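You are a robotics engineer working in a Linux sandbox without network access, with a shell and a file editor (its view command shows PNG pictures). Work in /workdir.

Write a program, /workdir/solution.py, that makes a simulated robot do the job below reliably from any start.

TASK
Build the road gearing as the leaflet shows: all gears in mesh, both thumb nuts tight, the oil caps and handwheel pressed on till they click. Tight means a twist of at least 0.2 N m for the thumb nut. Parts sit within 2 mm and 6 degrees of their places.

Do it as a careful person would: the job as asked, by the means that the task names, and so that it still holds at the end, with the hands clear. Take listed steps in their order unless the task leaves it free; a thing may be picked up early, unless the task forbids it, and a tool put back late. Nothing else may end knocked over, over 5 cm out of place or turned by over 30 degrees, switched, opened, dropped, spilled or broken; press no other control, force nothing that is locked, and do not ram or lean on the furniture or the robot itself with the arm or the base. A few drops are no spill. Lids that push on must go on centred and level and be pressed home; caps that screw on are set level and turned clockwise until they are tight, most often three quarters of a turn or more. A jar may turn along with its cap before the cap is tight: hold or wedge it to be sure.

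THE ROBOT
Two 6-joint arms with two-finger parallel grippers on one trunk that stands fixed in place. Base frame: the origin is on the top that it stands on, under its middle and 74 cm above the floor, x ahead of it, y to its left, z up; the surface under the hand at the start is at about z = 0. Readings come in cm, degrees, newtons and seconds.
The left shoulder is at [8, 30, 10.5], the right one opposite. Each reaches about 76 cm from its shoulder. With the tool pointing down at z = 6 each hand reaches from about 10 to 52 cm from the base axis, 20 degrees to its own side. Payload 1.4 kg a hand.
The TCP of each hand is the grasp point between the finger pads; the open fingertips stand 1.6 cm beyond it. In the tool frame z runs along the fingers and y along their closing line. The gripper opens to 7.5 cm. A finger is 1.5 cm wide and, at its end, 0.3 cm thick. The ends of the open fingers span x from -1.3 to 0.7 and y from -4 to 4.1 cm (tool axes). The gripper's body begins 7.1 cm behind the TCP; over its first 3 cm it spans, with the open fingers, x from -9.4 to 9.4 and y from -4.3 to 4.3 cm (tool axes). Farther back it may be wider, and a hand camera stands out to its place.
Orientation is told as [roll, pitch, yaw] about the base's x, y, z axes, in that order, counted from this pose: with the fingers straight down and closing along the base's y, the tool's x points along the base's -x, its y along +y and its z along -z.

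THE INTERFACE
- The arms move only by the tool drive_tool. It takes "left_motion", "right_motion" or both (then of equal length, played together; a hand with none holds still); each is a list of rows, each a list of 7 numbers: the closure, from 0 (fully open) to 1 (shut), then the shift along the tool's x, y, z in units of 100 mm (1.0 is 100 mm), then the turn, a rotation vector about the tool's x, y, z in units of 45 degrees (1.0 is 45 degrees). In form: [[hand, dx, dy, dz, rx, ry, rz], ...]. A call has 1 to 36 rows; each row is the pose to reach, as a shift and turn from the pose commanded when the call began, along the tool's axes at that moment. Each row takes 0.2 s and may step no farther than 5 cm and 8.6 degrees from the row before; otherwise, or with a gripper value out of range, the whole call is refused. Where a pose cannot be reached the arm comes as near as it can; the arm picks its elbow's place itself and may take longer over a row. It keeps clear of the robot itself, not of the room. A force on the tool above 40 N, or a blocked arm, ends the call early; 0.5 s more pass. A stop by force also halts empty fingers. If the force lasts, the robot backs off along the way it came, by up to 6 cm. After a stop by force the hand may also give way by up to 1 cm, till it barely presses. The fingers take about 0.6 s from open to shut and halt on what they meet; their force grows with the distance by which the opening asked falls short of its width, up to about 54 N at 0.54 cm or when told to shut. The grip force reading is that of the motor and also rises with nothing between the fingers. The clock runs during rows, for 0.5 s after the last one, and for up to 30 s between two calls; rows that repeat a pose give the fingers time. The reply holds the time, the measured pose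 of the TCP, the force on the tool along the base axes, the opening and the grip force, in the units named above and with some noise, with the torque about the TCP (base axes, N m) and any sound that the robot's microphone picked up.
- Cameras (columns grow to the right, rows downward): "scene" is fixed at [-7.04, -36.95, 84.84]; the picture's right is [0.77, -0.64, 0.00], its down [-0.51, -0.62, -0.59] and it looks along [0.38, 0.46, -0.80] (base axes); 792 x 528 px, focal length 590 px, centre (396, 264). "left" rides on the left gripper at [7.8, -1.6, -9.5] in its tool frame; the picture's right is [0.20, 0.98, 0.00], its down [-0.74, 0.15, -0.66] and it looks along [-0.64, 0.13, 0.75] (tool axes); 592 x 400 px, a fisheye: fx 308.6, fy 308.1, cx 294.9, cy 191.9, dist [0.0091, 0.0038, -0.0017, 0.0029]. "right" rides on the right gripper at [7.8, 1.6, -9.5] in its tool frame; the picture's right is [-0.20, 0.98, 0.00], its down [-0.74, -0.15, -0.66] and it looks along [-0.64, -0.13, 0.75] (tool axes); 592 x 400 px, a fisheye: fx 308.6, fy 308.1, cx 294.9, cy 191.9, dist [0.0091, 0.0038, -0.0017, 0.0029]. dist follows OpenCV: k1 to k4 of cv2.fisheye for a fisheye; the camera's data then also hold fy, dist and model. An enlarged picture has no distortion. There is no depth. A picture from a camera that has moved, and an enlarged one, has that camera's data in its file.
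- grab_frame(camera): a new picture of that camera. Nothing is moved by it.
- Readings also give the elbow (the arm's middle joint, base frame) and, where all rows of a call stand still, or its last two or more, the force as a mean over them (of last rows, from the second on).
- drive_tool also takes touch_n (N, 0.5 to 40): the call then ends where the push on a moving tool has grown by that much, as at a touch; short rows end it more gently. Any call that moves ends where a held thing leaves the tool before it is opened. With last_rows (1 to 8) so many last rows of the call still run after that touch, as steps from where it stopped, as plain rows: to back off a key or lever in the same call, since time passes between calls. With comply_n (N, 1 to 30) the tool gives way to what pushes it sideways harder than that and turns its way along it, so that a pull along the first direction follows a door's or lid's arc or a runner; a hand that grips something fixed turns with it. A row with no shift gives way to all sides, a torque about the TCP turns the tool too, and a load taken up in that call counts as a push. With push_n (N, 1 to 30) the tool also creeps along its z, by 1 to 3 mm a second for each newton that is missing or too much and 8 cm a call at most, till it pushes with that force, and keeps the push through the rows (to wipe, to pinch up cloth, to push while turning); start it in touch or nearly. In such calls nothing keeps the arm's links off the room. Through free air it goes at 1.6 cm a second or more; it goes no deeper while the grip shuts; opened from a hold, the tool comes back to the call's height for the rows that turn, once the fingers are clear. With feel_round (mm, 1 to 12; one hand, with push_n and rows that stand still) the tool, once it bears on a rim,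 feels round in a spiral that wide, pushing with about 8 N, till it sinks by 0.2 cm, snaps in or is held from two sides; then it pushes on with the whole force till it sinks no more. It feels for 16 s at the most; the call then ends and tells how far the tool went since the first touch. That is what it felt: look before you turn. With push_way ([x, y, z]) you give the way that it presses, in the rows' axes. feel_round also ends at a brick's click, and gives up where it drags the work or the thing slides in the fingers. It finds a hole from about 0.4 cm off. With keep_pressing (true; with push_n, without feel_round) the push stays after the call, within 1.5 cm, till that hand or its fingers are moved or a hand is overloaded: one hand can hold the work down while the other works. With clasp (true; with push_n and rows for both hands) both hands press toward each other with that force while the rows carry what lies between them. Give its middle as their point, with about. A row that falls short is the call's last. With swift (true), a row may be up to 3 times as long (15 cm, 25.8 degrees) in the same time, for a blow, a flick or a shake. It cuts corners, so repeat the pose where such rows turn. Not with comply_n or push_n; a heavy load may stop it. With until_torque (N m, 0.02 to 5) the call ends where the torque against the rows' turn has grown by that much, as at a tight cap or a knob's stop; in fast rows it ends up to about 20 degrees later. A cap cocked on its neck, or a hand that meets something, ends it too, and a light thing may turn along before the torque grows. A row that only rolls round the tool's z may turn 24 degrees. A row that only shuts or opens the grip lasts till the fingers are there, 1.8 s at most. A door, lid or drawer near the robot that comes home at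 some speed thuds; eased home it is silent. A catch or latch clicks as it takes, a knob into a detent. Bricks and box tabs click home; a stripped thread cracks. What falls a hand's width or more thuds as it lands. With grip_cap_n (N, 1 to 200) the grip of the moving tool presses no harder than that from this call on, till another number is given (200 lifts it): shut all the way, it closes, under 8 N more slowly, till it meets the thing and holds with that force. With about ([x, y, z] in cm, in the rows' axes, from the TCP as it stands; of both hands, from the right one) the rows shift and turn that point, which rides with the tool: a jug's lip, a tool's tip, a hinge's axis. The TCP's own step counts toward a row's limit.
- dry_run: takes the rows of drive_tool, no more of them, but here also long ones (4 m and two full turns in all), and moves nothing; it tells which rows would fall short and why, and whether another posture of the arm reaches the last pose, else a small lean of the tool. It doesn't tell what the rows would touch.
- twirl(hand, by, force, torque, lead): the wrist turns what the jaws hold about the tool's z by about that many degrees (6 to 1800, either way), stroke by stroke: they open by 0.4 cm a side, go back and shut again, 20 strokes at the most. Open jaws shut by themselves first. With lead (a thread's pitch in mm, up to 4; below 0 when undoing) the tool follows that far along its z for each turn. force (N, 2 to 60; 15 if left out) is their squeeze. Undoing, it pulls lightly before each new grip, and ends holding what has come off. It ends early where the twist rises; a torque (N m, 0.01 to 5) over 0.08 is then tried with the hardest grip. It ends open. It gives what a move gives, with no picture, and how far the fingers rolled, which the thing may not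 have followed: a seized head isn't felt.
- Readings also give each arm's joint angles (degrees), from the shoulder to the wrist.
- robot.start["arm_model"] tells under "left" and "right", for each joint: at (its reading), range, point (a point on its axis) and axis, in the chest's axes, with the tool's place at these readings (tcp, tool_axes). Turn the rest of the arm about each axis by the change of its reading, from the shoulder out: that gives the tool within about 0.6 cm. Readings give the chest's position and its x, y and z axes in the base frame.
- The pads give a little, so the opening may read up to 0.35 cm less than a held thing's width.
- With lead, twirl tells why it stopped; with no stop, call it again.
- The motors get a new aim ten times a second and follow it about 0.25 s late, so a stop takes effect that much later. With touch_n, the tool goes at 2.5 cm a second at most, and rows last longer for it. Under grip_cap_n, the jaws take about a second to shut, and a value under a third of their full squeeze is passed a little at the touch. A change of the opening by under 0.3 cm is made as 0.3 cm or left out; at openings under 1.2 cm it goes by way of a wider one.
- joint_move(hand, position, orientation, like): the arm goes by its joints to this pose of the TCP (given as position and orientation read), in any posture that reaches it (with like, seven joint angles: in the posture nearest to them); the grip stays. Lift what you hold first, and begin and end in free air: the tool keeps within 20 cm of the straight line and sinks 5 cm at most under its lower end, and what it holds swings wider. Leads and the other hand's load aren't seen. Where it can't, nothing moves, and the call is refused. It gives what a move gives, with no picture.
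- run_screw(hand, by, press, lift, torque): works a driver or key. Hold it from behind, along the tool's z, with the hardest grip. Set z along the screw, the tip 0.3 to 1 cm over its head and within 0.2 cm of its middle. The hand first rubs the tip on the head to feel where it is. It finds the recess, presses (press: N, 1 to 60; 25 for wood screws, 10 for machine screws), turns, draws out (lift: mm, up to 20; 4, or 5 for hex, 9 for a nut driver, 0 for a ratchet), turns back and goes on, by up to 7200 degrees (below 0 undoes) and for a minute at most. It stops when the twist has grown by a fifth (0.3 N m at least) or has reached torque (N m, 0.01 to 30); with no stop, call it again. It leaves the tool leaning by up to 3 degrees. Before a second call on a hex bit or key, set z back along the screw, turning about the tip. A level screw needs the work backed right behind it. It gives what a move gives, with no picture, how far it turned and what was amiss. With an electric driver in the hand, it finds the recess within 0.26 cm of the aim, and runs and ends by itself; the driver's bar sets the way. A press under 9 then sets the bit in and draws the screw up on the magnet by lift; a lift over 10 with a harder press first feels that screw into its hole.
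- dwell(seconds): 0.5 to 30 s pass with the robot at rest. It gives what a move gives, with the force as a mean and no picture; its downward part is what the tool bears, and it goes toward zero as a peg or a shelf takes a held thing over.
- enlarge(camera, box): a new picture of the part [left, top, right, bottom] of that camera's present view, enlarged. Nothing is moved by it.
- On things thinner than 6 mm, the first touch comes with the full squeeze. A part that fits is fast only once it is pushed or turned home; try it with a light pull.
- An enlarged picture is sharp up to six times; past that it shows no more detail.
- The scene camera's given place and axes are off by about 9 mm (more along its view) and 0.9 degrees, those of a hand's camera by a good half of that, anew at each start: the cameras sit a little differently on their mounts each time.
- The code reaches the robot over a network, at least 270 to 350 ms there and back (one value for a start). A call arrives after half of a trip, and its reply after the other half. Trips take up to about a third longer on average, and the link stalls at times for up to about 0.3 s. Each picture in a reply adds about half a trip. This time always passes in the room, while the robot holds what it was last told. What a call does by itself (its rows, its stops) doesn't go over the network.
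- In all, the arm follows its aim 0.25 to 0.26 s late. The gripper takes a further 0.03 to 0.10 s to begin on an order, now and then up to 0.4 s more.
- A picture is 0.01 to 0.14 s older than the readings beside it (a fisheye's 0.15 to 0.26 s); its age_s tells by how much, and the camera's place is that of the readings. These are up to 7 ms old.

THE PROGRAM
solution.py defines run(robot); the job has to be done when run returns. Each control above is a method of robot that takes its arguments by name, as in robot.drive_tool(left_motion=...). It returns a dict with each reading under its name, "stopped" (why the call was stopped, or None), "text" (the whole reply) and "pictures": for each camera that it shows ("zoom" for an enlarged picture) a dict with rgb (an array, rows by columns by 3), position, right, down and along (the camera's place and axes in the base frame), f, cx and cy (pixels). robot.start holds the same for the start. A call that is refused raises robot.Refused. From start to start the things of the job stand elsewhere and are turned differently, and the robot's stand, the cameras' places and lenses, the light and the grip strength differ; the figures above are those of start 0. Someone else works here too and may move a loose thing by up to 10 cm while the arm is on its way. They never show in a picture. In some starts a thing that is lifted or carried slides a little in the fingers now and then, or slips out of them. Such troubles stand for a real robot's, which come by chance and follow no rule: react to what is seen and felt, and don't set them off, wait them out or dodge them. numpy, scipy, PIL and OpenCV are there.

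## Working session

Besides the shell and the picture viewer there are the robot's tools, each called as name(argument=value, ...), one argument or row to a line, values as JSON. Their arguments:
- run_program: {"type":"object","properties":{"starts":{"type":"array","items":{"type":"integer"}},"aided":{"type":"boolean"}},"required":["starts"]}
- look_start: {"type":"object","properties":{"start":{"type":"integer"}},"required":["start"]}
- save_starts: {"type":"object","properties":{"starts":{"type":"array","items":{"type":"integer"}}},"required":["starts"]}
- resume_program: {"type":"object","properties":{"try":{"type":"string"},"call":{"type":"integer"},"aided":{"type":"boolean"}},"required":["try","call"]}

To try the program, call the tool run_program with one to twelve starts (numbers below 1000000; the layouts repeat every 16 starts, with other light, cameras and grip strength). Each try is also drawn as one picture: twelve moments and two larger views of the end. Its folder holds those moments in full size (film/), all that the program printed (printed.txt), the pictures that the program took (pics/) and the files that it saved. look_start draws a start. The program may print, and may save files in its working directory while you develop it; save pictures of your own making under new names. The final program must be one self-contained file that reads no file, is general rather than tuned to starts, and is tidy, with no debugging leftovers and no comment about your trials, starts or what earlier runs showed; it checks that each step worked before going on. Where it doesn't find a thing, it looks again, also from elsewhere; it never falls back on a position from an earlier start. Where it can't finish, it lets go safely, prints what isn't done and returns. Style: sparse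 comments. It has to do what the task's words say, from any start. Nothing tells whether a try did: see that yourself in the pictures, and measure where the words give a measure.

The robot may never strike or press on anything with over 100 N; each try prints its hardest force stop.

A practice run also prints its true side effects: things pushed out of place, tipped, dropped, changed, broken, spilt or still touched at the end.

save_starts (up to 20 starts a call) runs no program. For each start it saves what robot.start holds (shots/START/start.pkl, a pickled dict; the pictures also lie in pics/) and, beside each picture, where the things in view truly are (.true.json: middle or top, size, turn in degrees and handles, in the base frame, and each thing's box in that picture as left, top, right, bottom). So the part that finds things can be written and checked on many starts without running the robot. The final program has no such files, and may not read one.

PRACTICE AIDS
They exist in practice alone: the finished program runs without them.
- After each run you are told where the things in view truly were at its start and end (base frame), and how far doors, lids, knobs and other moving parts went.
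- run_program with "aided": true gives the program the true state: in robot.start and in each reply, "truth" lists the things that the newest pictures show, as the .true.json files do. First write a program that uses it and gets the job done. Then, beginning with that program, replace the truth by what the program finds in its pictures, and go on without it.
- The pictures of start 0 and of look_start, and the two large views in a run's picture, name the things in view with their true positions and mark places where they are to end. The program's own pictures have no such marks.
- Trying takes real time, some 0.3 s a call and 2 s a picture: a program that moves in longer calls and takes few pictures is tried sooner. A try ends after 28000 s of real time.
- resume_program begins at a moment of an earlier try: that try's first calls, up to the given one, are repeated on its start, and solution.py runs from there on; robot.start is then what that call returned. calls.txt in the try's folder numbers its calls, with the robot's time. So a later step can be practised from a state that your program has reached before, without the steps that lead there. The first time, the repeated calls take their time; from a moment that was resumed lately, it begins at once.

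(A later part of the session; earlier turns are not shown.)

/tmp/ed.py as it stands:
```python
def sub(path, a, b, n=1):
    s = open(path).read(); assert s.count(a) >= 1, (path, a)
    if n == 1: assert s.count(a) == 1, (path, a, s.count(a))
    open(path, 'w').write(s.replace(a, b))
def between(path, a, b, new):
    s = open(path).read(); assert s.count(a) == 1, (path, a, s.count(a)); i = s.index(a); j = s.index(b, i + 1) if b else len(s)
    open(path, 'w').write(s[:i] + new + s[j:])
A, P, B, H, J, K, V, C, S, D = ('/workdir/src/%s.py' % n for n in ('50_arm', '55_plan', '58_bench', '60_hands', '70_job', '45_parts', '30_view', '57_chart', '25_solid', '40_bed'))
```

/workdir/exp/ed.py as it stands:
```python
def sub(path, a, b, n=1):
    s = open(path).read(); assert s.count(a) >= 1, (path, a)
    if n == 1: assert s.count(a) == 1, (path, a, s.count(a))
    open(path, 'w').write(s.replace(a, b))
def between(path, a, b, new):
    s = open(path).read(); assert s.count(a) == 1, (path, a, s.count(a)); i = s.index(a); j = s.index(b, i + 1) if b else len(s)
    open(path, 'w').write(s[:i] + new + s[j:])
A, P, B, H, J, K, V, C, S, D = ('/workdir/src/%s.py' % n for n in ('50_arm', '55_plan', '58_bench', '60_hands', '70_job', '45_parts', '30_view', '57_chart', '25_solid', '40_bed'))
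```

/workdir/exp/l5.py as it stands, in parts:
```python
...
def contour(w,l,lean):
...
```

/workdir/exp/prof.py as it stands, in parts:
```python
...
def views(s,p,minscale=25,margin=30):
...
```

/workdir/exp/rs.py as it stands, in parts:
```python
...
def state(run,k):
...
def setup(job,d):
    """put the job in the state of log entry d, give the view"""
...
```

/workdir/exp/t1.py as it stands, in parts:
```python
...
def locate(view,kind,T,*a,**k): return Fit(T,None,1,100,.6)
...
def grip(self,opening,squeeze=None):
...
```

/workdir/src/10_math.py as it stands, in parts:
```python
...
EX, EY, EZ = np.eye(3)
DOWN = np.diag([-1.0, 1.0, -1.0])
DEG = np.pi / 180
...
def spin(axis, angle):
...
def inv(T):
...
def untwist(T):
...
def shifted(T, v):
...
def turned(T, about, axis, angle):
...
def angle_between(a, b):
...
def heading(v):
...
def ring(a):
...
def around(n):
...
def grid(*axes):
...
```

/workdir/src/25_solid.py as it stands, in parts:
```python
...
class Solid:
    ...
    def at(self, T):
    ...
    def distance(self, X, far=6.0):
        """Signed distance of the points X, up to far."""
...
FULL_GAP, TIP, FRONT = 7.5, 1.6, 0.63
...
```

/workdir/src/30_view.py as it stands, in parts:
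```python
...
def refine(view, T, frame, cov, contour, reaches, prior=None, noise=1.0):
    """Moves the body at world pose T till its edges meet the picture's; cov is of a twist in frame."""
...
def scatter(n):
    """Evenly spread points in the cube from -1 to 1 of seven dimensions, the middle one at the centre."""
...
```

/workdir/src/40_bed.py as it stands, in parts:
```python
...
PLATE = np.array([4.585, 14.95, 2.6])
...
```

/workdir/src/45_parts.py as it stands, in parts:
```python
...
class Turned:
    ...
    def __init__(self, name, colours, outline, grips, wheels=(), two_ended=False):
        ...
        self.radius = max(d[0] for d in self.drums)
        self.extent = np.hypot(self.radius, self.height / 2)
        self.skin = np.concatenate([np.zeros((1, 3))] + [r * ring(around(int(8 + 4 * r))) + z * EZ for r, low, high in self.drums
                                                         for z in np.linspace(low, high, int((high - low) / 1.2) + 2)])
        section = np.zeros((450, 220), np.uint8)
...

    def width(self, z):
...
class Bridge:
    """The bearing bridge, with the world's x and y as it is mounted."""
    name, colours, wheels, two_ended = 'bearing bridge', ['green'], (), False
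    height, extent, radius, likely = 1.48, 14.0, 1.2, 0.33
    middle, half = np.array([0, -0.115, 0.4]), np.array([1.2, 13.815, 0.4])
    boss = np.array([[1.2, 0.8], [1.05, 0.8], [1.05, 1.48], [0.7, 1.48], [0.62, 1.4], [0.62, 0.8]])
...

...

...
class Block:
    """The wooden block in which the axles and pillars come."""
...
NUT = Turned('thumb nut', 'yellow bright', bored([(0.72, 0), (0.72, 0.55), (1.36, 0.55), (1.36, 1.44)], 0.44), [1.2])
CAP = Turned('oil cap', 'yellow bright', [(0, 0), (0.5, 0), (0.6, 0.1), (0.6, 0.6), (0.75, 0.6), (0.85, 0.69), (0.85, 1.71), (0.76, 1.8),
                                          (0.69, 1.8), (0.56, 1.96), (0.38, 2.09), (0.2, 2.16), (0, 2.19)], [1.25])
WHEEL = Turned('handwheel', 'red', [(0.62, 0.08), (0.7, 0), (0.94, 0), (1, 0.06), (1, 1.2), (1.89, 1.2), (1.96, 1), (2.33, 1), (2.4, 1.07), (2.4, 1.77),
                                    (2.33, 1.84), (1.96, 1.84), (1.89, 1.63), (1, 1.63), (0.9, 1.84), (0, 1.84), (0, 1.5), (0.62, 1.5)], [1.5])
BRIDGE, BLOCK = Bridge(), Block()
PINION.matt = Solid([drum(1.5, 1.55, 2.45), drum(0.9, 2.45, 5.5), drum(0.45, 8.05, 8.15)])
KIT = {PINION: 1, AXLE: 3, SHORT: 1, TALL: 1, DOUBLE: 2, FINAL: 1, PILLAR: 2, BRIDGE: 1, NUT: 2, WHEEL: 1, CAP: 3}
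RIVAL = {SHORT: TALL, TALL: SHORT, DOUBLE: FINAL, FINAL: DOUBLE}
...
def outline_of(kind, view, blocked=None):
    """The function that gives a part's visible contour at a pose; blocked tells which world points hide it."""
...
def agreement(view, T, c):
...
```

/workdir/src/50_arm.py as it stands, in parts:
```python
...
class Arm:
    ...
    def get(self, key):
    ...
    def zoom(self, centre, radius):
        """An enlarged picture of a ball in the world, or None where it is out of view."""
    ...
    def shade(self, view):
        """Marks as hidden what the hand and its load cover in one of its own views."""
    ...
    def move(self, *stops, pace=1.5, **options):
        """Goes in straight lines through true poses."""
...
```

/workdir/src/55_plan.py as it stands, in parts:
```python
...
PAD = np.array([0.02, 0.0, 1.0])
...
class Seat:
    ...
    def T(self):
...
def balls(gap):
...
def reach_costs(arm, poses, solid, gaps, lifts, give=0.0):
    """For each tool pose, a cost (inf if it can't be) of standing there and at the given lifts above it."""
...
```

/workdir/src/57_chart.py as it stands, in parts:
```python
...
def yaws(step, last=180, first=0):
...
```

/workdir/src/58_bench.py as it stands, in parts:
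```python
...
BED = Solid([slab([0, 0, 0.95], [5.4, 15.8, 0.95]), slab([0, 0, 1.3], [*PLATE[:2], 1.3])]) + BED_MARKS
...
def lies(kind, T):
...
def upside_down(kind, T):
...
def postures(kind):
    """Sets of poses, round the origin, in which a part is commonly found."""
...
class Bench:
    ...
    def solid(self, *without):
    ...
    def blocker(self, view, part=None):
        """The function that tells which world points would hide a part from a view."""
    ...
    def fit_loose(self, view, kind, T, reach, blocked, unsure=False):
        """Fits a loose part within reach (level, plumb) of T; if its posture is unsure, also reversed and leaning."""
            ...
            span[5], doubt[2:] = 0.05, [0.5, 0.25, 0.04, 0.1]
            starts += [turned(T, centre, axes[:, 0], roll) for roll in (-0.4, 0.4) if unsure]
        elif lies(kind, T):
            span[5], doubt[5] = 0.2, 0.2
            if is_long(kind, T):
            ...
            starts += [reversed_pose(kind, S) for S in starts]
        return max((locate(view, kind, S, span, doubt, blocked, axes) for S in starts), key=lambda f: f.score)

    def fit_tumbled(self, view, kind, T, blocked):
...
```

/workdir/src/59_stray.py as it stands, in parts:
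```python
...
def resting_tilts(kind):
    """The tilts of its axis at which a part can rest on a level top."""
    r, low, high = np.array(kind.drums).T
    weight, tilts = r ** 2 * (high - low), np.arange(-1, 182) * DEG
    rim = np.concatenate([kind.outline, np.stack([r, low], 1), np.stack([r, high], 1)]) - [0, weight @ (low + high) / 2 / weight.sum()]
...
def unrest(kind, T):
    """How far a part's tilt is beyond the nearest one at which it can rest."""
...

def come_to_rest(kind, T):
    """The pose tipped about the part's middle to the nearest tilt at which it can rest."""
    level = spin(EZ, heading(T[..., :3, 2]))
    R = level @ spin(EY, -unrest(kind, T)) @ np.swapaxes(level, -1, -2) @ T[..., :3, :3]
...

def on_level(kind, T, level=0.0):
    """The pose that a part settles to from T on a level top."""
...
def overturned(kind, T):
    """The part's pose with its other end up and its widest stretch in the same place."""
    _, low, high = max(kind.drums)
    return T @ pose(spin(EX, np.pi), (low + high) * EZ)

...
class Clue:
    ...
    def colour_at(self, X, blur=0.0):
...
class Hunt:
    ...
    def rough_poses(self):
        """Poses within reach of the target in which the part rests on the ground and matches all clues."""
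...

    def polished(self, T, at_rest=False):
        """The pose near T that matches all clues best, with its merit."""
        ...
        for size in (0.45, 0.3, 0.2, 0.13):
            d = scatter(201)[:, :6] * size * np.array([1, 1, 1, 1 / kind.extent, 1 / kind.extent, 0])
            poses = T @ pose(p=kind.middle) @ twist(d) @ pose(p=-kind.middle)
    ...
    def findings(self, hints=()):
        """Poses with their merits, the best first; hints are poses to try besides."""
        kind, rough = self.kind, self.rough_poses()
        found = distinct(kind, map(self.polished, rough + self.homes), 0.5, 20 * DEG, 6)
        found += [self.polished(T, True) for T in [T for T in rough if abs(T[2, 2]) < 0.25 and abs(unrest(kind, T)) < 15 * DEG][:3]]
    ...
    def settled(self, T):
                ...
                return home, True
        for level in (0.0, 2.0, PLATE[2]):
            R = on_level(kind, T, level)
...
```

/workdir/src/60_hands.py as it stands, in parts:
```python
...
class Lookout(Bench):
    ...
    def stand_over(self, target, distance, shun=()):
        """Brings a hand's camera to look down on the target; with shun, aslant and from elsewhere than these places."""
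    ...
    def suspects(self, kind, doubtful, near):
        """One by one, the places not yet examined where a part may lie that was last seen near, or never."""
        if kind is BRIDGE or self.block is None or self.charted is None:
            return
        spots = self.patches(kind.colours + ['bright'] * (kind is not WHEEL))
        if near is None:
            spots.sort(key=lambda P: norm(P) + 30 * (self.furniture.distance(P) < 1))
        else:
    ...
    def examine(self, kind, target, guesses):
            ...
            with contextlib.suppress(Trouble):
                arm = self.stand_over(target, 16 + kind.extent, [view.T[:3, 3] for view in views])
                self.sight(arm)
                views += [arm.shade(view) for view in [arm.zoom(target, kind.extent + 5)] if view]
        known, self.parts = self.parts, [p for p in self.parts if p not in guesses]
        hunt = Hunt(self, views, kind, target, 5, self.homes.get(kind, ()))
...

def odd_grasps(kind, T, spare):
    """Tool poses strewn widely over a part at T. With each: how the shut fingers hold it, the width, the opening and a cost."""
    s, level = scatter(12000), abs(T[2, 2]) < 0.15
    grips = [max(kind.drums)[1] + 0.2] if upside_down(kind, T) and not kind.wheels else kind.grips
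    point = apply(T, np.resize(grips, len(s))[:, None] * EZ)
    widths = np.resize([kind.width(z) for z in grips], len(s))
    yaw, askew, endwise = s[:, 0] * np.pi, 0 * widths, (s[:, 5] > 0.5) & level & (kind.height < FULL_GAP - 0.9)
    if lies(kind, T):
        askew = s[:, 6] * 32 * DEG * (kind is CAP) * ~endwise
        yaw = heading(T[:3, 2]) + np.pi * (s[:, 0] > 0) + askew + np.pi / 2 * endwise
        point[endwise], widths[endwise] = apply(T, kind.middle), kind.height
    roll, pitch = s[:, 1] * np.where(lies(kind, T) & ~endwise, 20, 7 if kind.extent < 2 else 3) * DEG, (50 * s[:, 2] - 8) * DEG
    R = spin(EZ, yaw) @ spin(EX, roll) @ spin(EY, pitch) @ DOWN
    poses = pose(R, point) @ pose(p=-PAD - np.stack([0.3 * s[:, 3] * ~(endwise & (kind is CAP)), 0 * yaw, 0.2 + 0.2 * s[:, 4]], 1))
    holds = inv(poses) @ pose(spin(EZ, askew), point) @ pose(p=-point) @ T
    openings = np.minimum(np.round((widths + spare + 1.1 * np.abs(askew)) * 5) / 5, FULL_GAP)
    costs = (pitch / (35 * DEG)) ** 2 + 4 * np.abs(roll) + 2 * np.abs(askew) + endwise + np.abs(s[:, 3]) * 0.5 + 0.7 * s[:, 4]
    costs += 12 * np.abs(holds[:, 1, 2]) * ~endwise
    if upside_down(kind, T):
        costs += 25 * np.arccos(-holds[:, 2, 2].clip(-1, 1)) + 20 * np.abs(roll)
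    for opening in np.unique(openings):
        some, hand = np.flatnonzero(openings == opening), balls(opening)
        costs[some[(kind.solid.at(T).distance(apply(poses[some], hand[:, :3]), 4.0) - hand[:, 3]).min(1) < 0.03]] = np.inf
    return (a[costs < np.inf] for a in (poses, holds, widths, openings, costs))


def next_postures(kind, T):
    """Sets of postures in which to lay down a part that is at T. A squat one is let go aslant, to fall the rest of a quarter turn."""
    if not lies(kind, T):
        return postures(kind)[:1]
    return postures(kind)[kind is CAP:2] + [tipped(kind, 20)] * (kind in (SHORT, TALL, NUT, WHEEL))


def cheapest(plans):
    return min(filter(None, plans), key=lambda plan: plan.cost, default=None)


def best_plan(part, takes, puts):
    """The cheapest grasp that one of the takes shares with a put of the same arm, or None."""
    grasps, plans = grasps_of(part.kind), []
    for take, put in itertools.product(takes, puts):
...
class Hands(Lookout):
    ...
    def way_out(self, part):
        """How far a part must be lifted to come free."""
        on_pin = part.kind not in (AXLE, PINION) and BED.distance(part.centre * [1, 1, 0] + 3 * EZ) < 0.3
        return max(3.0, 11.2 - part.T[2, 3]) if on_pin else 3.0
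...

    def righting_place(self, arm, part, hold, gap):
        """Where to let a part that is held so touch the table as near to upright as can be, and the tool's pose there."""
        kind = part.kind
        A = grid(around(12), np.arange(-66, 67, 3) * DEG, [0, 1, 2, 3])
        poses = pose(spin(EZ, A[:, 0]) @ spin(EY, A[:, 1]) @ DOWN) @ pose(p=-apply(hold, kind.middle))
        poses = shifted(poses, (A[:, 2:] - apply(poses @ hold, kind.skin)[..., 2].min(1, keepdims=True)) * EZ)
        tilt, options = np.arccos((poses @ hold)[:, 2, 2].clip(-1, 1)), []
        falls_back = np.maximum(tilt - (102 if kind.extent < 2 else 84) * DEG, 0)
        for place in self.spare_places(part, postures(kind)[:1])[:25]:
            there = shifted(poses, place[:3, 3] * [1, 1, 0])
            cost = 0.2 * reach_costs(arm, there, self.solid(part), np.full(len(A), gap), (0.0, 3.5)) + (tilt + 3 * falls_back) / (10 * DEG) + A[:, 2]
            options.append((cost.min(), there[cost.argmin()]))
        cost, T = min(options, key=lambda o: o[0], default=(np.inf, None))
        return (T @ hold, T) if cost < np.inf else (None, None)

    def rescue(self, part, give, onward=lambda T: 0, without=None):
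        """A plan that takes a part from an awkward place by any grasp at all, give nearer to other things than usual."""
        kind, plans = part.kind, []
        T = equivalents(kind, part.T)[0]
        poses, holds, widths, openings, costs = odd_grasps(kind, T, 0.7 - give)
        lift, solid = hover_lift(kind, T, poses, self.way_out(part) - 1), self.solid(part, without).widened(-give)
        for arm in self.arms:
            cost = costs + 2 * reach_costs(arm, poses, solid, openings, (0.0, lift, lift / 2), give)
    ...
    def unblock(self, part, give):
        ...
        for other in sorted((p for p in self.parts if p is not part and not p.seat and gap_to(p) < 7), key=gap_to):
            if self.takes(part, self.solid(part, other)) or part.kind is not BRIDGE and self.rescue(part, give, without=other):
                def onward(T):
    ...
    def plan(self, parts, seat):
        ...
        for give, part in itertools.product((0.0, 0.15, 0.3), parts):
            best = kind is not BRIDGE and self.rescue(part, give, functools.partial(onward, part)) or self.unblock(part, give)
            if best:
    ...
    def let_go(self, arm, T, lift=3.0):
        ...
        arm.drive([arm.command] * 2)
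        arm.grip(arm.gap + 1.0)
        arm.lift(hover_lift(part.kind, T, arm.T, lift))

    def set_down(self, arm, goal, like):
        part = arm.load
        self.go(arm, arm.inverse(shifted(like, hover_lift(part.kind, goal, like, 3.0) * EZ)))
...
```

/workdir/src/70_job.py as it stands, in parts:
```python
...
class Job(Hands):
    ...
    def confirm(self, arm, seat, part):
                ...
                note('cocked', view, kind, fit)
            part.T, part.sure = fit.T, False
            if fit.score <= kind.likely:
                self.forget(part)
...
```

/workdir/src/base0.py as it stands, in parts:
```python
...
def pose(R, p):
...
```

View /workdir/v/a.png

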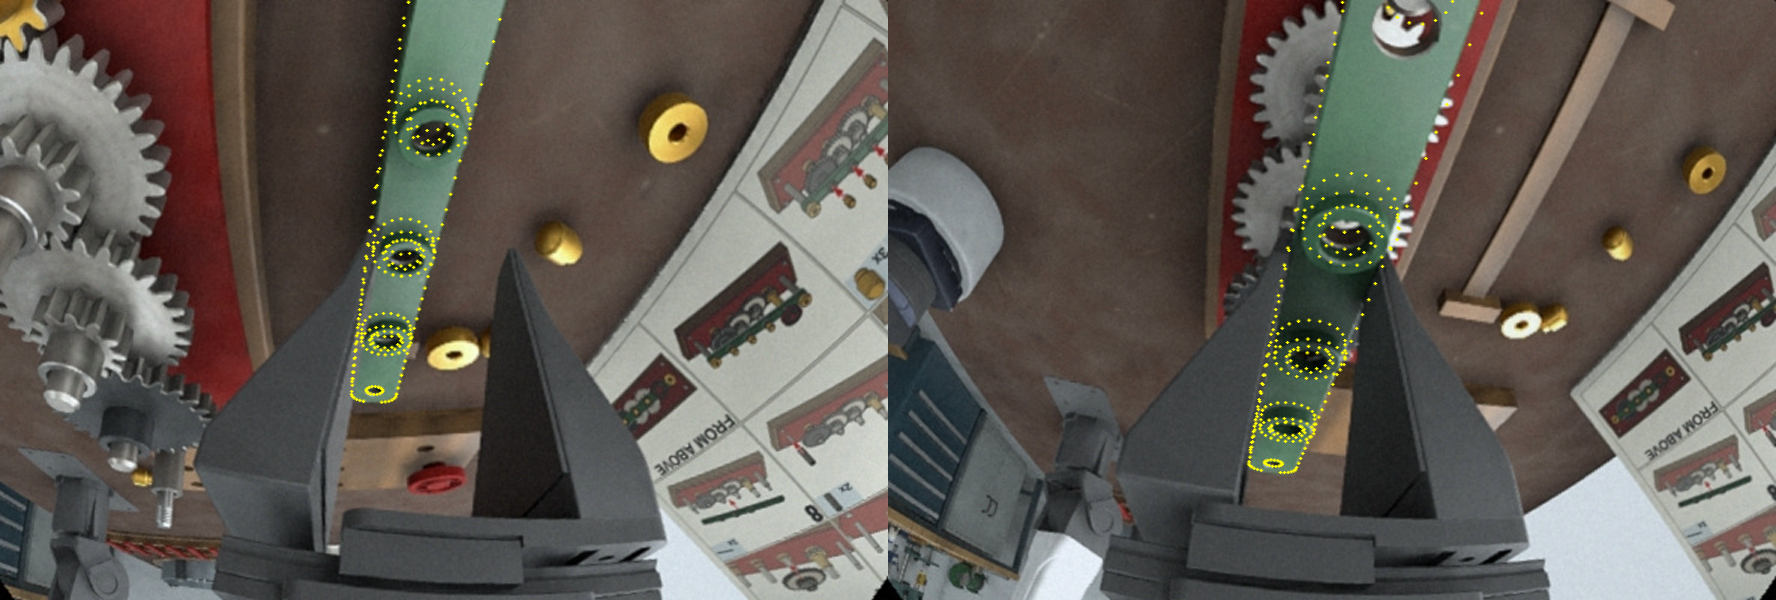

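```bash
cd /workdir && sed -n 95,204p src/30_view.py
```

```text
class Contour:
    """Points on a body's edges, their tangents, and (if known) the colour mix that falls across each."""
    X: np.ndarray
    D: np.ndarray
    mix: np.ndarray = None
    check: object = None


def image_normals(view, M, c):
    uv = view.pixels(apply(M, c.X))
    t = unit(view.pixels(apply(M, c.X + 0.01 * c.D)) - uv)
    return uv, np.stack([-t[:, 1], t[:, 0]], 1)


def trace(view, uv, n, reach, mix=None):
    """Offset along n and strength of the best edge near each point."""
    step = 0.5 if reach < 10 else 1.0
    s = np.arange(-np.ceil(reach) - 3, np.ceil(reach) + 3.01, step)
    line, t = uv[:, None] + s[None, :, None] * n[:, None], n[:, None, ::-1] * [1, -1]
    colours = sum(view.sample(line + k * t) for k in (-1.2, 0, 1.2)) / 3
    slope = gaussian_filter1d(colours, max(0.9, reach / 8) / step, axis=1, order=1) / step
    g = norm(slope) if mix is None else -(slope * mix[:, None]).sum(2)
    peak = np.zeros_like(g, bool)
    peak[:, 1:-1] = (g[:, 1:-1] >= g[:, :-2]) & (g[:, 1:-1] >= g[:, 2:]) & (np.abs(s[1:-1]) <= reach)
    merit = np.where(peak, np.maximum(g, 0) ** (0.6 if mix is None else 1) * np.exp(-0.7 * (s / reach) ** 2), 0)
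    i, k = np.clip(merit.argmax(1), 1, len(s) - 2), np.arange(len(g))
    a, b, c = g[k, i - 1], g[k, i], g[k, i + 1]
    sub = np.clip(0.5 * (a - c) / np.minimum(a - 2 * b + c, -1e-9), -1, 1)
    return s[i] + sub * step, np.where(merit[k, i] > 0, b, 0)


@dataclass
class Fit:
    T: np.ndarray
    cov: np.ndarray
    support: float
    count: int
    score: float = 0.0


def refine(view, T, frame, cov, contour, reaches, prior=None, noise=1.0):
    """Moves the body at world pose T till its edges meet the picture's; cov is of a twist in frame."""
    C, F = inv(view.T) @ frame, inv(frame) @ (T if prior is None else prior)
    d, info = untwist(inv(frame) @ T @ inv(F)), np.linalg.inv(cov)
    H, support, count = info, 0.0, 0
    for reach in reaches:
        M = C @ twist(d) @ F
        c = contour(view.T @ M)
        uv, n = image_normals(view, M, c)
        seen = view.shows(uv, reach / 2 + 2)
        if seen.sum() < 6:
            return Fit(T, cov, 0.0, 0)
        X, uv, n = c.X[seen], uv[seen], n[seen]
        offset, strength = trace(view, uv, n, reach, None if c.mix is None else c.mix[seen])
        found = uv + offset[:, None] * n
        weight = np.clip((strength - 1.0) / (strength + 3.0), 0, 1) * view.shows(found)
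        if c.check:
            weight = weight * c.check(view, found, n, seen)
        width = max(0.22 * reach, 0.4)
        for _ in range(4):
            steps = d + np.vstack([np.zeros(6), 1e-4 * np.eye(6)])
            e = ((view.pixels(apply(C @ twist(steps) @ F, X)) - found) * n).sum(-1)
            J, e = (e[1:] - e[0]).T / 1e-4, e[0]
            w = weight / (1 + (e / width) ** 2) ** 1.5 / max(noise, width) ** 2
            H = J.T @ (J * w[:, None]) + info
            d = d - np.linalg.solve(H, J.T @ (w * e) + info @ d)
        good = (weight > 0.2) & (np.abs(e) < max(0.45 * reach, 0.8))
        support, count = good.mean(), good.sum()
    return Fit(frame @ twist(d) @ F, np.linalg.inv(H), support, count)


def edge_scores(view, poses, c, sigma):
    """How well the contour lies on edges, for each of the similar world poses."""
    M = inv(view.T) @ poses
    _, n = image_normals(view, M[len(M) // 2], c)
    uv = view.pixels(apply(M, c.X))
    doubled = np.stack([n[:, 0] ** 2 - n[:, 1] ** 2, 2 * n[:, 0] * n[:, 1]], 1)
    value = (view.sample(uv, view.tensor(sigma)) * doubled).sum(-1)
    seen = view.shows(uv)
    return (value * seen).sum(1) / (seen.sum(1) + 0.15 * len(n) + 1)


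def scatter(n):
    """Evenly spread points in the cube from -1 to 1 of seven dimensions, the middle one at the centre."""
    k = np.arange(n)[:, None] - n // 2
    return (0.5 + k * [0.8191725, 0.6710436, 0.4142136, 0.7320508, 0.2360680, 0.5497005, 0.6457513]) % 1 * 2 - 1


def search(view, T, frame, c, span, count=500, roll=0.0, keep=4):
    """The pose where the contour fits best, within twists of up to span in frame and a roll about its own z."""
    F, size = inv(frame) @ T, view.scale(frame[:3, 3])
    lever = np.sqrt((norm(apply(F, c.X)) ** 2).mean())
    gain = size * np.array([1, 1, 1, lever, lever, lever, norm(c.X[:, :2]).mean()])
    seeds, span = np.zeros((1, 7)), np.append(span, roll)
    for _ in range(4):
        widths = np.sort(2 * span * gain)[::-1]
        step = max((widths[:n].prod() / (count / len(seeds))) ** (1 / n) for n in (1, 2, 3, 4))
        d = (seeds[:, None] + scatter(count // len(seeds)) * span).reshape(-1, 7)
        poses = frame @ twist(d[:, :6]) @ F @ pose(spin(EZ, d[:, 6]))
        scores = edge_scores(view, poses, c, max(0.45 * step, 1.0))
        best, span, seeds = poses[scores.argmax()], np.minimum(span, 1.1 * step / gain), []
        if step < max(2.5, 0.05 * size):
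            break
        for _ in range(keep):
            seeds.append(d[scores.argmax()])
            scores = np.where((np.abs(d - seeds[-1]) <= span + 1e-9).all(1), -9, scores)
        seeds = np.array(seeds)
    return best
```

```bash
cd /workdir && cat > exp/g3.py <<'EOF'
import glob, pickle
from dev import *
out=[]
for r in sorted(glob.glob('/workdir/runs/02[2-9]_*')+glob.glob('/workdir/runs/03[34]_*')):
    try: L=load(r)
    except Exception: continue
    E=[(i,d) for i,d in enumerate(L) if d.get('kind')==BRIDGE.name and d['tag'] in ('hold','look','placed') and 'h' in d]
    out+=[(r.split('/')[-1],i,d) for i,d in E[:7]]
pickle.dump(out,open('/workdir/exp/bridge_views.pkl','wb')); print(len(out))
EOF
./py exp/g3.py
```

```text
150
```

```bash
cd /workdir && cat > exp/g4.py <<'EOF'
import pickle, sys, time
sys.path.insert(0,'/workdir/exp')
from rs import *
D=pickle.load(open('/workdir/exp/bridge_views.pkl','rb'))
job=state('029_start226',11)
rows=[]
for r,i,d in D:
    v=setup(job,d); v.arm.lens=d['lens']; v.arm.error[6:12]=untwist(d['mount']@inv(d['lens']))
    part=[p for p in job.parts if p.kind is BRIDGE][0]; job.furniture=BED
    bl=job.blocker(v,part); T=d['fit']; c=outline_of(BRIDGE,v,bl)
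    frame=pose(T[:3,:3],apply(T,BRIDGE.middle)); cov=np.diag([.15,.3,.2,.03,.015,.015])**2
    res=[]; t=time.time()
    for s in (0,-.35,.35,-.7,.7,-1.1,1.1,-1.6,1.6):
        S=T@pose(p=s*EY); f=refine(v,S,frame,cov,c,[5,3,2,1.5],S); f.score=agreement(v,f.T,c(f.T)); res.append((f.score+0*f.support,s,f))
    b=max(res,key=lambda x:x[0]); dd=untwist(inv(T)@b[2].T)
    rows.append((b[0]-d['score'],r,i,d['tag'],d['score'],res[0][0],b[0],b[1],dd))
rows.sort(key=lambda x:-x[0])
for x in rows[:24]: print(x[1],x[2],x[3],np.round(x[4:7],2),x[7],x[8][:3].round(2),(x[8][3:]/DEG).round(1))
print(time.time()-t, np.percentile([abs(x[8][1]) for x in rows],[50,75,90]))
EOF
./py exp/g4.py
```

```text
028_start217 186 look [0.3  0.29 0.62] 1.6 [ 0.01  1.74 -0.1 ] [-0.3  0.4  0. ]
029_start230 277 look [0.47 0.49 0.65] -0.35 [-0.08 -0.44 -0.71] [0.2 0.2 0.4]
024_start12 256 look [0.47 0.47 0.57] -0.35 [ 0.   -0.22 -0.01] [-1.8  0.2 -0.2]
034_start231 1 look [0.41 0.41 0.48] -0.35 [ 0.01 -0.4  -0.05] [1.  0.3 0.3]
029_start231 146 hold [0.39 0.46 0.46] 0 [ 0.05 -0.27 -0.23] [-0.7 -0.1 -0.4]
029_start231 139 look [0.42 0.41 0.49] -0.35 [ 0.   -0.37 -0.06] [0.6 0.3 0.3]
029_start224 196 look [0.26 0.26 0.32] -1.1 [-0.01 -0.98  0.07] [-1.  -0.  -0.4]
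034_start231 3 hold [0.35 0.36 0.41] -0.35 [ 0.04 -0.54 -0.18] [-0.  -0.3 -0. ]
022_start7 136 look [0.51 0.57 0.57] 0 [-0.06  0.04  0.26] [1.2 0.4 0.3]
022_start10 139 look [0.58 0.64 0.64] 0 [-0.    0.1  -0.46] [-1.3  0.2  0. ]
034_start231 13 hold [0.45 0.5  0.5 ] 0 [ 0.05 -0.27 -0.18] [-0.4 -0.2 -0.1]
024_start4 235 look [0.08 0.08 0.13] 1.6 [-0.02  1.65 -0.06] [-0.6 -0.2 -0.1]
034_start231 10 hold [0.37 0.42 0.42] 0 [ 0.01 -0.13 -0.09] [-0.3 -0.1  0.1]
034_start231 6 hold [0.37 0.41 0.41] 0 [ 0.04 -0.19 -0.15] [-0.7 -0.1 -0.1]
033_start226 1 look [0.44 0.45 0.47] -0.35 [ 0.11 -0.4  -0.14] [0.5 0.2 0. ]
029_start231 150 hold [0.38 0.41 0.41] 0 [ 0.03 -0.11 -0.09] [-0.4  0.2  0. ]
029_start227 207 look [0.31 0.33 0.33] 0 [-0.02  0.07  0.11] [ 0.3 -0.2  0.1]
029_start230 295 look [0.29 0.28 0.3 ] 0.35 [-0.01  0.37 -0.06] [ 0. -0. -0.]
033_start226 6 hold [0.44 0.45 0.45] 0 [ 0.02 -0.16 -0.15] [-0.7  0.1  0.1]
024_start5 246 look [0.52 0.53 0.53] 0 [0.   0.01 0.04] [ 0.4  0.1 -0. ]
029_start226 175 look [0.56 0.57 0.57] 0 [0.   0.02 0.05] [-0.4  0.1 -0. ]
024_start5 267 look [0.38 0.37 0.39] -0.35 [ 0.04 -0.35  0.06] [-0.5 -0.1 -0.2]
029_start227 198 look [0.54 0.55 0.55] 0 [-0.   -0.18 -0.19] [-0.2  0.2 -0. ]
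023_start10 160 look [0.63 0.64 0.64] 0 [ 0.    0.07 -0.15] [-0.2  0.1  0. ]
0.2526895999908447 [0.02 0.06 0.18]
```

```bash
cd /workdir && ./py - <<'EOF'
from ed import *
between(K,"    def fit_from(start, reaches):",None,'''    def fit_from(start, reaches, prior=T):
        fit = refine(view, start, frame, cov, contour, reaches, prior)
        fit.score = agreement(view, fit.T, contour(fit.T))
        return fit

    def best():
        return max(fits, key=lambda fit: fit.score + fit.support)
    fits = [fit_from(found, reaches)]
    if kind is BRIDGE:
        # Its long edges, which weigh most, fit as well wherever it is along them.
        for steps in ((0, 0.35, 0.7, 1.1, 1.6, -0.35, -0.7, -1.1, -1.6), (0, 0.25, -0.25), (0,)):
            fits += [fit_from(S, [5, 3, 2, 1.5], S) for S in best().T @ pose(p=np.outer(steps, EY))]
    elif size > 45 and fits[0].support < 0.75 and not roll:
        # Close by, chamfers show as twin edges, of which the fit may have taken the wrong ones.
        fits += [fit_from(T, reaches)] + [fit_from(shifted(fits[0].T, view.T[:3, :3] @ d), reaches[[1, 2, 2]]) for d in 0.1 * ring(around(6))]
    return best()


''')
EOF
cat > exp/g5.py <<'EOF'
import pickle, sys, time
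sys.path.insert(0,'/workdir/exp')
from rs import *
D=pickle.load(open('/workdir/exp/bridge_views.pkl','rb'))
job=state('029_start226',11)
rows=[]
for r,i,d in D:
    v=setup(job,d); v.arm.lens=d['lens']; v.arm.error[6:12]=untwist(d['mount']@inv(d['lens']))
    part=[p for p in job.parts if p.kind is BRIDGE][0]; job.furniture=BED
    bl=job.blocker(v,part); T=d['fit']; t=time.time()
    if d['tag']=='hold':
        tool=v.T@inv(d['mount']); f=locate(v,BRIDGE,tool@d['hold'],[0.4, 0.1, 0.4, 0.02, .08, 0.02], [0.15, 0.06, 0.12, 0.012, 0.6 * .08, 0.012], bl, tool[:3, :3])
    elif d['tag']=='placed': f=locate(v, BRIDGE, pose(p=[0,0,7.8]), [0.2, 0.2, 0.6, 0, 0, 0], [0.08, 0.08, 0.5, 0.04, 0.04, 0.003], bl); print(r,i,(T[:3,3]-[0,0,7.8]).round(2),(f.T[:3,3]-[0,0,7.8]).round(2),round(angle_between(f.T[:3,2],EZ)/DEG,1),round(f.score,2))
    else: f=job.fit_loose(v,BRIDGE,part.T,(1,.35),bl)
    rows.append((f.score-d['score'],r,i,d['tag'],d['score'],f.score,untwist(inv(T)@f.T)))
rows.sort(key=lambda x:-x[0])
for x in rows[:14]+rows[-4:]: print(x[1],x[2],x[3],np.round(x[4:6],2),x[6][:3].round(2),(x[6][3:]/DEG).round(1))
print(time.time()-t)
EOF
./py exp/g5.py
```

```text
022_start0 136 [-0.04 -0.02 -0.06] [-0.02 -0.03 -0.08] 0.3 0.48
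022_start10 145 [-0.03 -0.04 -0.12] [-0.03 -0.07 -0.16] 1.0 0.5
022_start7 142 [ 0.08  0.04 -0.15] [ 0.08  0.05 -0.15] 1.2 0.48
023_start10 166 [ 0.05 -0.   -0.12] [ 0.05 -0.02 -0.15] 1.0 0.5
023_start3 233 [ 0.07 -0.04 -0.13] [ 0.04 -0.05 -0.13] 1.0 0.5
023_start7 161 [ 0.01  0.   -0.2 ] [ 0.   0.  -0.2] 1.3 0.48
025_start1 179 [ 0.01 -0.06 -0.18] [-0.01 -0.04 -0.14] 0.8 0.49
028_start210 182 [ 0.09  0.03 -0.42] [ 0.04  0.1  -0.27] 1.9 0.48
028_start210 184 [-0.06 -0.07 -0.19] [-0.08 -0.21 -0.16] 0.8 0.39
028_start212 231 [-0.03  0.02 -0.08] [-0.02  0.   -0.11] 0.6 0.47
028_start213 153 [ 0.04  0.02 -0.13] [ 0.03  0.02 -0.13] 1.1 0.48
028_start216 229 [ 0.12 -0.01 -0.21] [ 0.08 -0.   -0.21] 1.0 0.46
028_start217 196 [-0.01  0.01 -0.17] [-0.01  0.01 -0.17] 1.0 0.48
028_start220 197 [ 0.07 -0.02 -0.11] [ 0.03 -0.07 -0.18] 0.9 0.47
028_start222 263 [-0.09 -0.07 -0.19] [-0.09 -0.12 -0.24] 1.7 0.48
029_start224 192 [-0.02 -0.03  0.5 ] [-0.02 -0.02  0.52] 0.8 0.49
029_start224 194 [ 0.03 -0.13  0.7 ] [ 0.04 -0.16  0.69] 0.9 0.42
029_start227 203 [ 0.08 -0.06  0.22] [ 0.04 -0.08  0.19] 3.2 0.51
029_start227 205 [0.08 0.   0.45] [0.08 0.11 0.24] 2.1 0.38
029_start228 225 [-0.06 -0.07 -0.1 ] [-0.06 -0.07 -0.11] 0.4 0.49
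029_start231 153 [-0.04 -0.04 -0.1 ] [-0.04 -0.06 -0.12] 0.8 0.47
028_start217 186 look [0.3  0.53] [-0.08  2.9  -0.68] [ 11.6   2.1 179.5]
024_start5 267 look [0.38 0.53] [-0.04  0.49  0.66] [-1.3 -1.9  0.1]
024_start5 257 look [0.41 0.55] [-0.04  0.46  0.6 ] [-1.5 -2.1 -0.1]
029_start231 139 look [0.42 0.57] [ 0.09 -1.01 -0.7 ] [-1.   6.2 -0.1]
029_start224 196 look [0.26 0.4 ] [-0.08 -0.13  0.82] [ 0.4  0.6 -0.6]
034_start231 1 look [0.41 0.54] [ 0.09 -0.87 -0.53] [-0.3  5.8 -0.1]
024_start12 256 look [0.47 0.6 ] [-0.01 -0.04  0.11] [-1.7  0.2 -0.2]
033_start226 1 look [0.44 0.53] [-0.04 -0.51 -0.34] [-0.3 10.3  0. ]
034_start231 6 hold [0.37 0.45] [ 0.07 -0.44 -0.33] [-1.3 -0.2  0.4]
024_start4 235 look [0.08 0.15] [ 0.11  1.56 -0.21] [-1.2 -6.1 -0.3]
022_start7 136 look [0.51 0.58] [-0.18 -0.07  0.55] [0.4 3.8 0.1]
022_start10 139 look [0.58 0.65] [-0.1   0.14 -0.66] [-1.6  5.9 -0. ]
034_start231 13 hold [0.45 0.5 ] [ 0.06 -0.29 -0.19] [-0.4 -0.4 -0.1]
029_start230 277 look [0.47 0.51] [-0.13  0.52 -0.97] [  -3.4    2.9 -179.5]
034_start231 0 look [0.62 0.59] [-0.24 -0.06 -0.02] [ 0.9 14.   0.1]
033_start226 0 look [0.59 0.56] [-0.22 -0.08 -0.01] [ 1.5 13.2  0.2]
029_start231 146 hold [0.39 0.35] [-0.05  0.03  0.05] [ 0.  -0.7 -0.2]
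029_start227 197 look [0.63 0.59] [-0.17 -0.02  0.02] [ 0.4  8.  -0.2]
0.43530821800231934
```

```bash
cd /workdir && ./py - <<'EOF'
from ed import *
Y='/workdir/src/59_stray.py'
# kinds
sub(K,'''        self.extent = np.hypot(self.radius, self.height / 2)
''','''        self.extent = np.hypot(self.radius, self.height / 2)
        self.levers = np.array([self.extent, self.extent, np.inf])
''')
sub(K,'''    height, extent, radius, likely = 1.48, 14.0, 1.2, 0.33
''','''    height, extent, radius, likely, levers = 1.48, 14.0, 1.2, 0.33, np.array([14, 1.4, 14])
''')
sub(K,'''BRIDGE, BLOCK = Bridge(), Block()
''','''BRIDGE, BLOCK = Bridge(), Block()
BRIDGE.blurred = BRIDGE
''')
# stray
sub(Y,'''    r, low, high = np.array(kind.drums).T
''','''    if kind is BRIDGE:
        return np.array([0, 90, 180]) * DEG
    r, low, high = np.array(kind.drums).T
''')
between(Y,"    if kind is BRIDGE:\n        return False\n","def come_to_rest",'''    perched = apply(T, kind.skin)[:, 2].min() > 0.2 or kind in (NUT, WHEEL) and lies(kind, T)
    return abs(unrest(kind, T)) > 3 * DEG or perched and kind is not BRIDGE


''')
between(Y,"    level = spin(EZ, heading(T[..., :3, 2]))","def on_level",'''    def tip(axis, angle):
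        level = spin(EZ, heading(R[..., axis]))
        return level @ spin(EY, angle) @ np.swapaxes(level, -1, -2) @ R
    R = T[..., :3, :3]
    if kind is BRIDGE:
        R = tip(1, np.arcsin(R[..., 2, 1].clip(-1, 1)))
    return pose(tip(2, -unrest(kind, R)), apply(T, kind.middle)) @ pose(p=-kind.middle)


''')
sub(Y,'''    _, low, high = max(kind.drums)
''','''    if kind is BRIDGE:
        return T @ pose(spin(EZ, np.pi), 2 * kind.middle[1] * EY)
    _, low, high = max(kind.drums)
''')
sub(Y,"""The part's pose with its other end up and its widest stretch in the same place.""","""The part's pose with its ends swapped and its widest stretch in the same place.""")
sub(Y,"np.array([1, 1, 1, 1 / kind.extent, 1 / kind.extent, 0])","np.append([1, 1, 1], 1 / kind.levers)")
sub(Y,"        kind, rough = self.kind, self.rough_poses()\n","        kind, rough = self.kind, self.rough_bars() if self.kind is BRIDGE else self.rough_poses()\n")
sub(Y,'''    def polished(self''','''    def rough_bars(self):
        """Poses of the bridge all round the line that is greenest in all clues."""
        def poses(lines):
            return pose(spin(EZ, lines[..., 3]) @ spin(EX, lines[..., 4]), lines[..., :3])
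        along, span = np.linspace(-13.3, 13.3, 20)[:, None] * EY, np.array([9, 9, 5.5, np.pi / 2, 0.6])
        lines = np.array([[*self.target[:2], 5.5, 0, 0]])
        for count, blur in ((20000, 1.2), (500, 0.8), (500, 0.6), (500, 0.5)):
            lines = (lines[:, None] + scatter(count)[:, :5] * span).reshape(-1, 5)
            X = apply(poses(lines), along)
            green = sum(clue.colour_at(X, blur).mean(1) for clue in self.clues) - np.maximum(-X[..., 2].min(1), 0)
            lines, span = lines[np.argsort(-green)[:12]], blur * np.array([1.5, 1.5, 1.5, 0.1, 0.12])
        return list(poses(lines[0]) @ (yaws(180, 360)[:, None] @ pose(spin(EY, around(12)))).reshape(-1, 4, 4) @ pose(p=-BRIDGE.middle))

    def polished(self''')
sub(Y,"for level in (0.0, 2.0, PLATE[2]):","for level in (0.0, 1.2, 2.0, PLATE[2]):")
# bench
sub(B,'''            starts += [turned(T, centre, axes[:, 0], roll) for roll in (-0.4, 0.4) if unsure]
''','''            starts += [turned(T, centre, axes[:, 0], roll) for roll in (-0.4, 0.4) if unsure]
            starts += [come_to_rest(kind, T)] * bool(abs(unrest(kind, T)) > 3 * DEG)
''')
sub(B,'''        return max((locate(view, kind, S, span, doubt, blocked, axes) for S in starts), key=lambda f: f.score)
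''','''        fits = [locate(view, kind, S, span, doubt, blocked, axes) for S in starts]
        return max(fits, key=lambda f: f.score - 0.25 * min(abs(unrest(kind, f.T)), 0.25) * (kind is BRIDGE))
''')
# hands
sub(H,'''        if kind is BRIDGE or self.block is None or self.charted is None:
            return
        spots = self.patches(kind.colours + ['bright'] * (kind is not WHEEL))
''','''        if self.block is None or self.charted is None:
            return
        spots = self.patches(kind.colours + ['bright'] * (kind not in (WHEEL, BRIDGE)))
''')
sub(H,'''        if near is None:
            spots.sort(''','''        if near is None or kind is BRIDGE:
            spots.sort(''')
sub(H,'''                arm = self.stand_over(target, 16 + kind.extent, [view.T[:3, 3] for view in views])
                self.sight(arm)
                views += [arm.shade(view) for view in [arm.zoom(target, kind.extent + 5)] if view]
''','''                arm = self.stand_over(target, min(16 + kind.extent, 26), [view.T[:3, 3] for view in views])
                self.sight(arm)
                views.append(arm.shade(self.close_view(arm, kind, pose(p=target - kind.middle), 5)))
''')
between(H,"def odd_grasps(","def next_postures",'''def odd_grasps(kind, T, spare):
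    """Tool poses strewn widely over a part at T. With each: how the shut fingers hold it, the width, the opening and a cost."""
    poses, holds, widths, leeway, costs = bar_grasps(T) if kind is BRIDGE else round_grasps(kind, T)
    openings = np.minimum(np.round((widths + spare + leeway) * 5) / 5, FULL_GAP)
    for opening in np.unique(openings):
        some, hand = np.flatnonzero(openings == opening), balls(opening)
        costs[some[(kind.solid.at(T).distance(apply(poses[some], hand[:, :3]), 4.0) - hand[:, 3]).min(1) < 0.03]] = np.inf
    return (a[costs < np.inf] for a in (poses, holds, widths, openings, costs))


def round_grasps(kind, T):
    s, level = scatter(12000), abs(T[2, 2]) < 0.15
    grips = [max(kind.drums)[1] + 0.2] if upside_down(kind, T) and not kind.wheels else kind.grips
    point = apply(T, np.resize(grips, len(s))[:, None] * EZ)
    widths = np.resize([kind.width(z) for z in grips], len(s))
    yaw, askew, endwise = s[:, 0] * np.pi, 0 * widths, (s[:, 5] > 0.5) & level & (kind.height < FULL_GAP - 0.9)
    if lies(kind, T):
        askew = s[:, 6] * 32 * DEG * (kind is CAP) * ~endwise
        yaw = heading(T[:3, 2]) + np.pi * (s[:, 0] > 0) + askew + np.pi / 2 * endwise
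        point[endwise], widths[endwise] = apply(T, kind.middle), kind.height
    roll, pitch = s[:, 1] * np.where(lies(kind, T) & ~endwise, 20, 7 if kind.extent < 2 else 3) * DEG, (50 * s[:, 2] - 8) * DEG
    R = spin(EZ, yaw) @ spin(EX, roll) @ spin(EY, pitch) @ DOWN
    poses = pose(R, point) @ pose(p=-PAD - np.stack([0.3 * s[:, 3] * ~(endwise & (kind is CAP)), 0 * yaw, 0.2 + 0.2 * s[:, 4]], 1))
    holds = inv(poses) @ pose(spin(EZ, askew), point) @ pose(p=-point) @ T
    costs = (pitch / (35 * DEG)) ** 2 + 4 * np.abs(roll) + 2 * np.abs(askew) + endwise + np.abs(s[:, 3]) * 0.5 + 0.7 * s[:, 4]
    costs += 12 * np.abs(holds[:, 1, 2]) * ~endwise
    if upside_down(kind, T):
        costs += 25 * np.arccos(-holds[:, 2, 2].clip(-1, 1)) + 20 * np.abs(roll)
    return poses, holds, widths, 1.1 * np.abs(askew), costs


def bar_grasps(T):
    """Grasps on the bridge from all four sides: by its edges, or by its faces where no boss is in the way."""
    s = scatter(20000)
    side, y = np.floor(2 * s[:, 0] + 2), 0.5 + 8 * s[:, 1] ** 3
    by_faces, point = side % 2 == 1, y[:, None] * EY + 0.4 * EZ
    R = spin(EY, side * np.pi / 2) @ spin(EZ, np.where(s[:, 5] > 0, 1, -1) * np.pi / 2) @ spin(EY, s[:, 2] * 25 * DEG) @ DOWN
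    G = pose(R, point) @ pose(p=-PAD - (0.25 + 0.25 * by_faces + 0.3 * s[:, 4])[:, None] * EZ)
    askew = s[:, 6] * np.where(by_faces, 30, 10) * DEG
    poses, hand = T @ turned(G, point, EY, askew), balls(1.1)
    costs = (np.arccos(-poses[:, 2, 2].clip(-1, 1)) / (35 * DEG)) ** 2 + np.abs(y) / 2 + 3 * np.abs(askew) + np.abs(s[:, 2]) + 0.5 * s[:, 4] * ~by_faces
    some = np.flatnonzero(by_faces & (poses[:, 2, 2] < -0.6))
    costs[some[(BRIDGE.solid.distance(apply(G[some], hand[:, :3]), 2.0) - hand[:, 3]).min(1) < 0.1]] = np.inf
    leeway = np.abs(askew) + np.abs(poses[:, 2, 1]) + 0.4 * by_faces
    return (a[poses[:, 2, 2] < -0.6] for a in (poses, inv(G), np.where(by_faces, 0.8, 2.4), leeway, costs))


''')
between(H,"    def righting_place(","    def rescue(",'''    def righting_place(self, arm, part, hold, gap):
        """Where to let a part that is held so touch the table as near to upright as can be, and the tool's pose there."""
        kind, options = part.kind, []
        if kind is BRIDGE:
            A = grid([0], around(120), [0, 0.3, 0.6, 1])
            poses = pose(spin(EY, A[:, 1])) @ pose(p=-kind.middle) @ inv(hold)
            A, poses = A[poses[:, 2, 2] < -0.3], poses[poses[:, 2, 2] < -0.3]
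        else:
            A = grid(around(12), np.arange(-66, 67, 3) * DEG, [0, 1, 2, 3])
            poses = pose(spin(EZ, A[:, 0]) @ spin(EY, A[:, 1]) @ DOWN) @ pose(p=-apply(hold, kind.middle))
        poses = shifted(poses, (A[:, 2:] - apply(poses @ hold, kind.skin)[..., 2].min(1, keepdims=True)) * EZ)
        tilt = np.arccos((poses @ hold)[:, 2, 2].clip(-1, 1))
        falls_back = np.maximum(tilt - (102 if kind.extent < 2 else 84) * DEG, 0)
        for place in [T for T in self.spare_places(part, postures(kind)[:1]) if T[2, 3] < 0.1][:60 if kind is BRIDGE else 25]:
            there = place @ poses
            cost = 0.2 * reach_costs(arm, there, self.solid(part), np.full(len(A), gap), (0.0, 3.5)) + (tilt + 3 * falls_back) / (10 * DEG)
            cost += A[:, 2] * (4 if kind is BRIDGE else 1)
            options.append((cost.min(), there[cost.argmin()]))
        cost, T = min(options, key=lambda o: o[0], default=(np.inf, None))
        return (T @ hold, T) if cost < np.inf else (None, None)

''')
sub(H,"self.solid(part, other)) or part.kind is not BRIDGE and self.rescue(","self.solid(part, other)) or self.rescue(")
sub(H,"best = kind is not BRIDGE and self.rescue(","best = self.rescue(")
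sub(H,"BED.distance(part.centre * [1, 1, 0] + 3 * EZ) < 0.3","BED.distance(part.centre * [1, 1, 0] + 3 * EZ) < (2 if part.kind is BRIDGE else 0.3)")
sub(H,'''        arm.grip(arm.gap + 1.0)
''','''        arm.grip(arm.gap + 1.0)
        if abs(arm.T[2, 1]) > 0.42:
            # One finger is under the part.
            arm.move(arm.T @ pose(p=-2.5 * EZ), pace=0.4, learn=0)
''')
sub(J,"            part.T, part.sure = fit.T, False\n","            part.T, part.sure, part.tumbled = fit.T, False, part.tumbled or kind is BRIDGE\n")
EOF
grep -n "def spin" -A3 src/10_math.py; grep -n "def pose" -A6 src/10_math.py; grep -n "def heading" -A2 src/10_math.py; cat exp/drops.py | cut -c1-220
```

```text
46:def spin(axis, angle):
47-    return rot(np.multiply.outer(angle, axis))
48-
49-
54:def pose(R=np.eye(3), p=(0, 0, 0)):
55-    R, p = np.asarray(R, float), np.asarray(p, float)
56-    T = np.zeros(np.broadcast_shapes(R.shape[:-2], p.shape[:-1]) + (4, 4))
57-    T[..., :3, :3], T[..., :3, 3], T[..., 3, 3] = R, p, 1
58-    return T
59-
60-
106:def heading(v):
107-    return np.arctan2(v[..., 1], v[..., 0])
108-
# practice harness: lets go of parts on purpose, to have dropped parts to work on
DROP, RNG = dict(at=None), [None]
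def y0_of(job): return min((9.4, 4.4, -.6), key=lambda y: abs(y + job.arms[0].station[1, 3]))
_note = note
def note(tag, v, kind=None, fit=None):
    n = len(LOG); _note(tag, v, kind, fit)
    if len(LOG) > n and JOB[0].robot.last and 'truth' in JOB[0].robot.last:
        LOG[-1].update(truth=JOB[0].robot.last['truth'], y0=y0_of(JOB[0]), case=DROP.get('case'), hidden=cv2.imencode('.png', v.hidden)[1])
def true_pose(job, t):
    k = KINDS_BY_NAME[t['name']]; c = np.add(t['centre'], [-25.5, -y0_of(job) - .05, 0])
    if k is BRIDGE: return pose(spin(EZ, (t['yaw'] + 90) * DEG), c - [0, 0, .74])
    return pose(spin(EZ, t['yaw'] * DEG) @ spin(EY, t['tilt'] * DEG), c) @ pose(p=-k.middle)
def stray(job, kind, without=None):
    for t in job.robot.last.get('truth', []):
        if t['name'] == kind.name and all(norm(apply(true_pose(job, t), kind.middle) - p.centre) > 1.2 for p in job.parts if p.kind is kind and p is not without): return t
_drive = Arm.drive
def drive(self, poses, **o):
    poses = list(poses)
    if self.load and DROP['at'] and len(poses) > 4:
        skip, share = DROP['at']
        if skip: DROP['at'] = skip - 1, share
        else:
            DROP['at'] = None; k = min(int(share * (len(poses) - 1)), 32); poses = poses[:k + 3]; rows = self.rows(poses)
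            for r in rows[k:]: r[0] = 1 - (self.gap + .8) / FULL_GAP
            self.reply = self.robot.drive_tool(**{f'{self.name}_motion': rows}); self.command = poses[len(rows) - 1]
            self.drive([self.command] * 2) if False else None
            DROP['from'] = self.forward(self.read_joints(poses[min(k + 1, len(poses) - 1)])) @ self.hold
            log('DROP', self.load.kind.name, 'row', k, 'share', share, 'at', apply(DROP['from'], self.load.kind.middle))
            raise Trouble(f'the {self.load.kind.name} slipped out of the fingers')
    return _drive(self, poses, **o)
Arm.drive = drive
def arm_drop():
    r = RNG[0]; DROP['at'] = (0, r.uniform(.5, .9)) if r.random() < .3 else (1, r.uniform(.1, 1))
```

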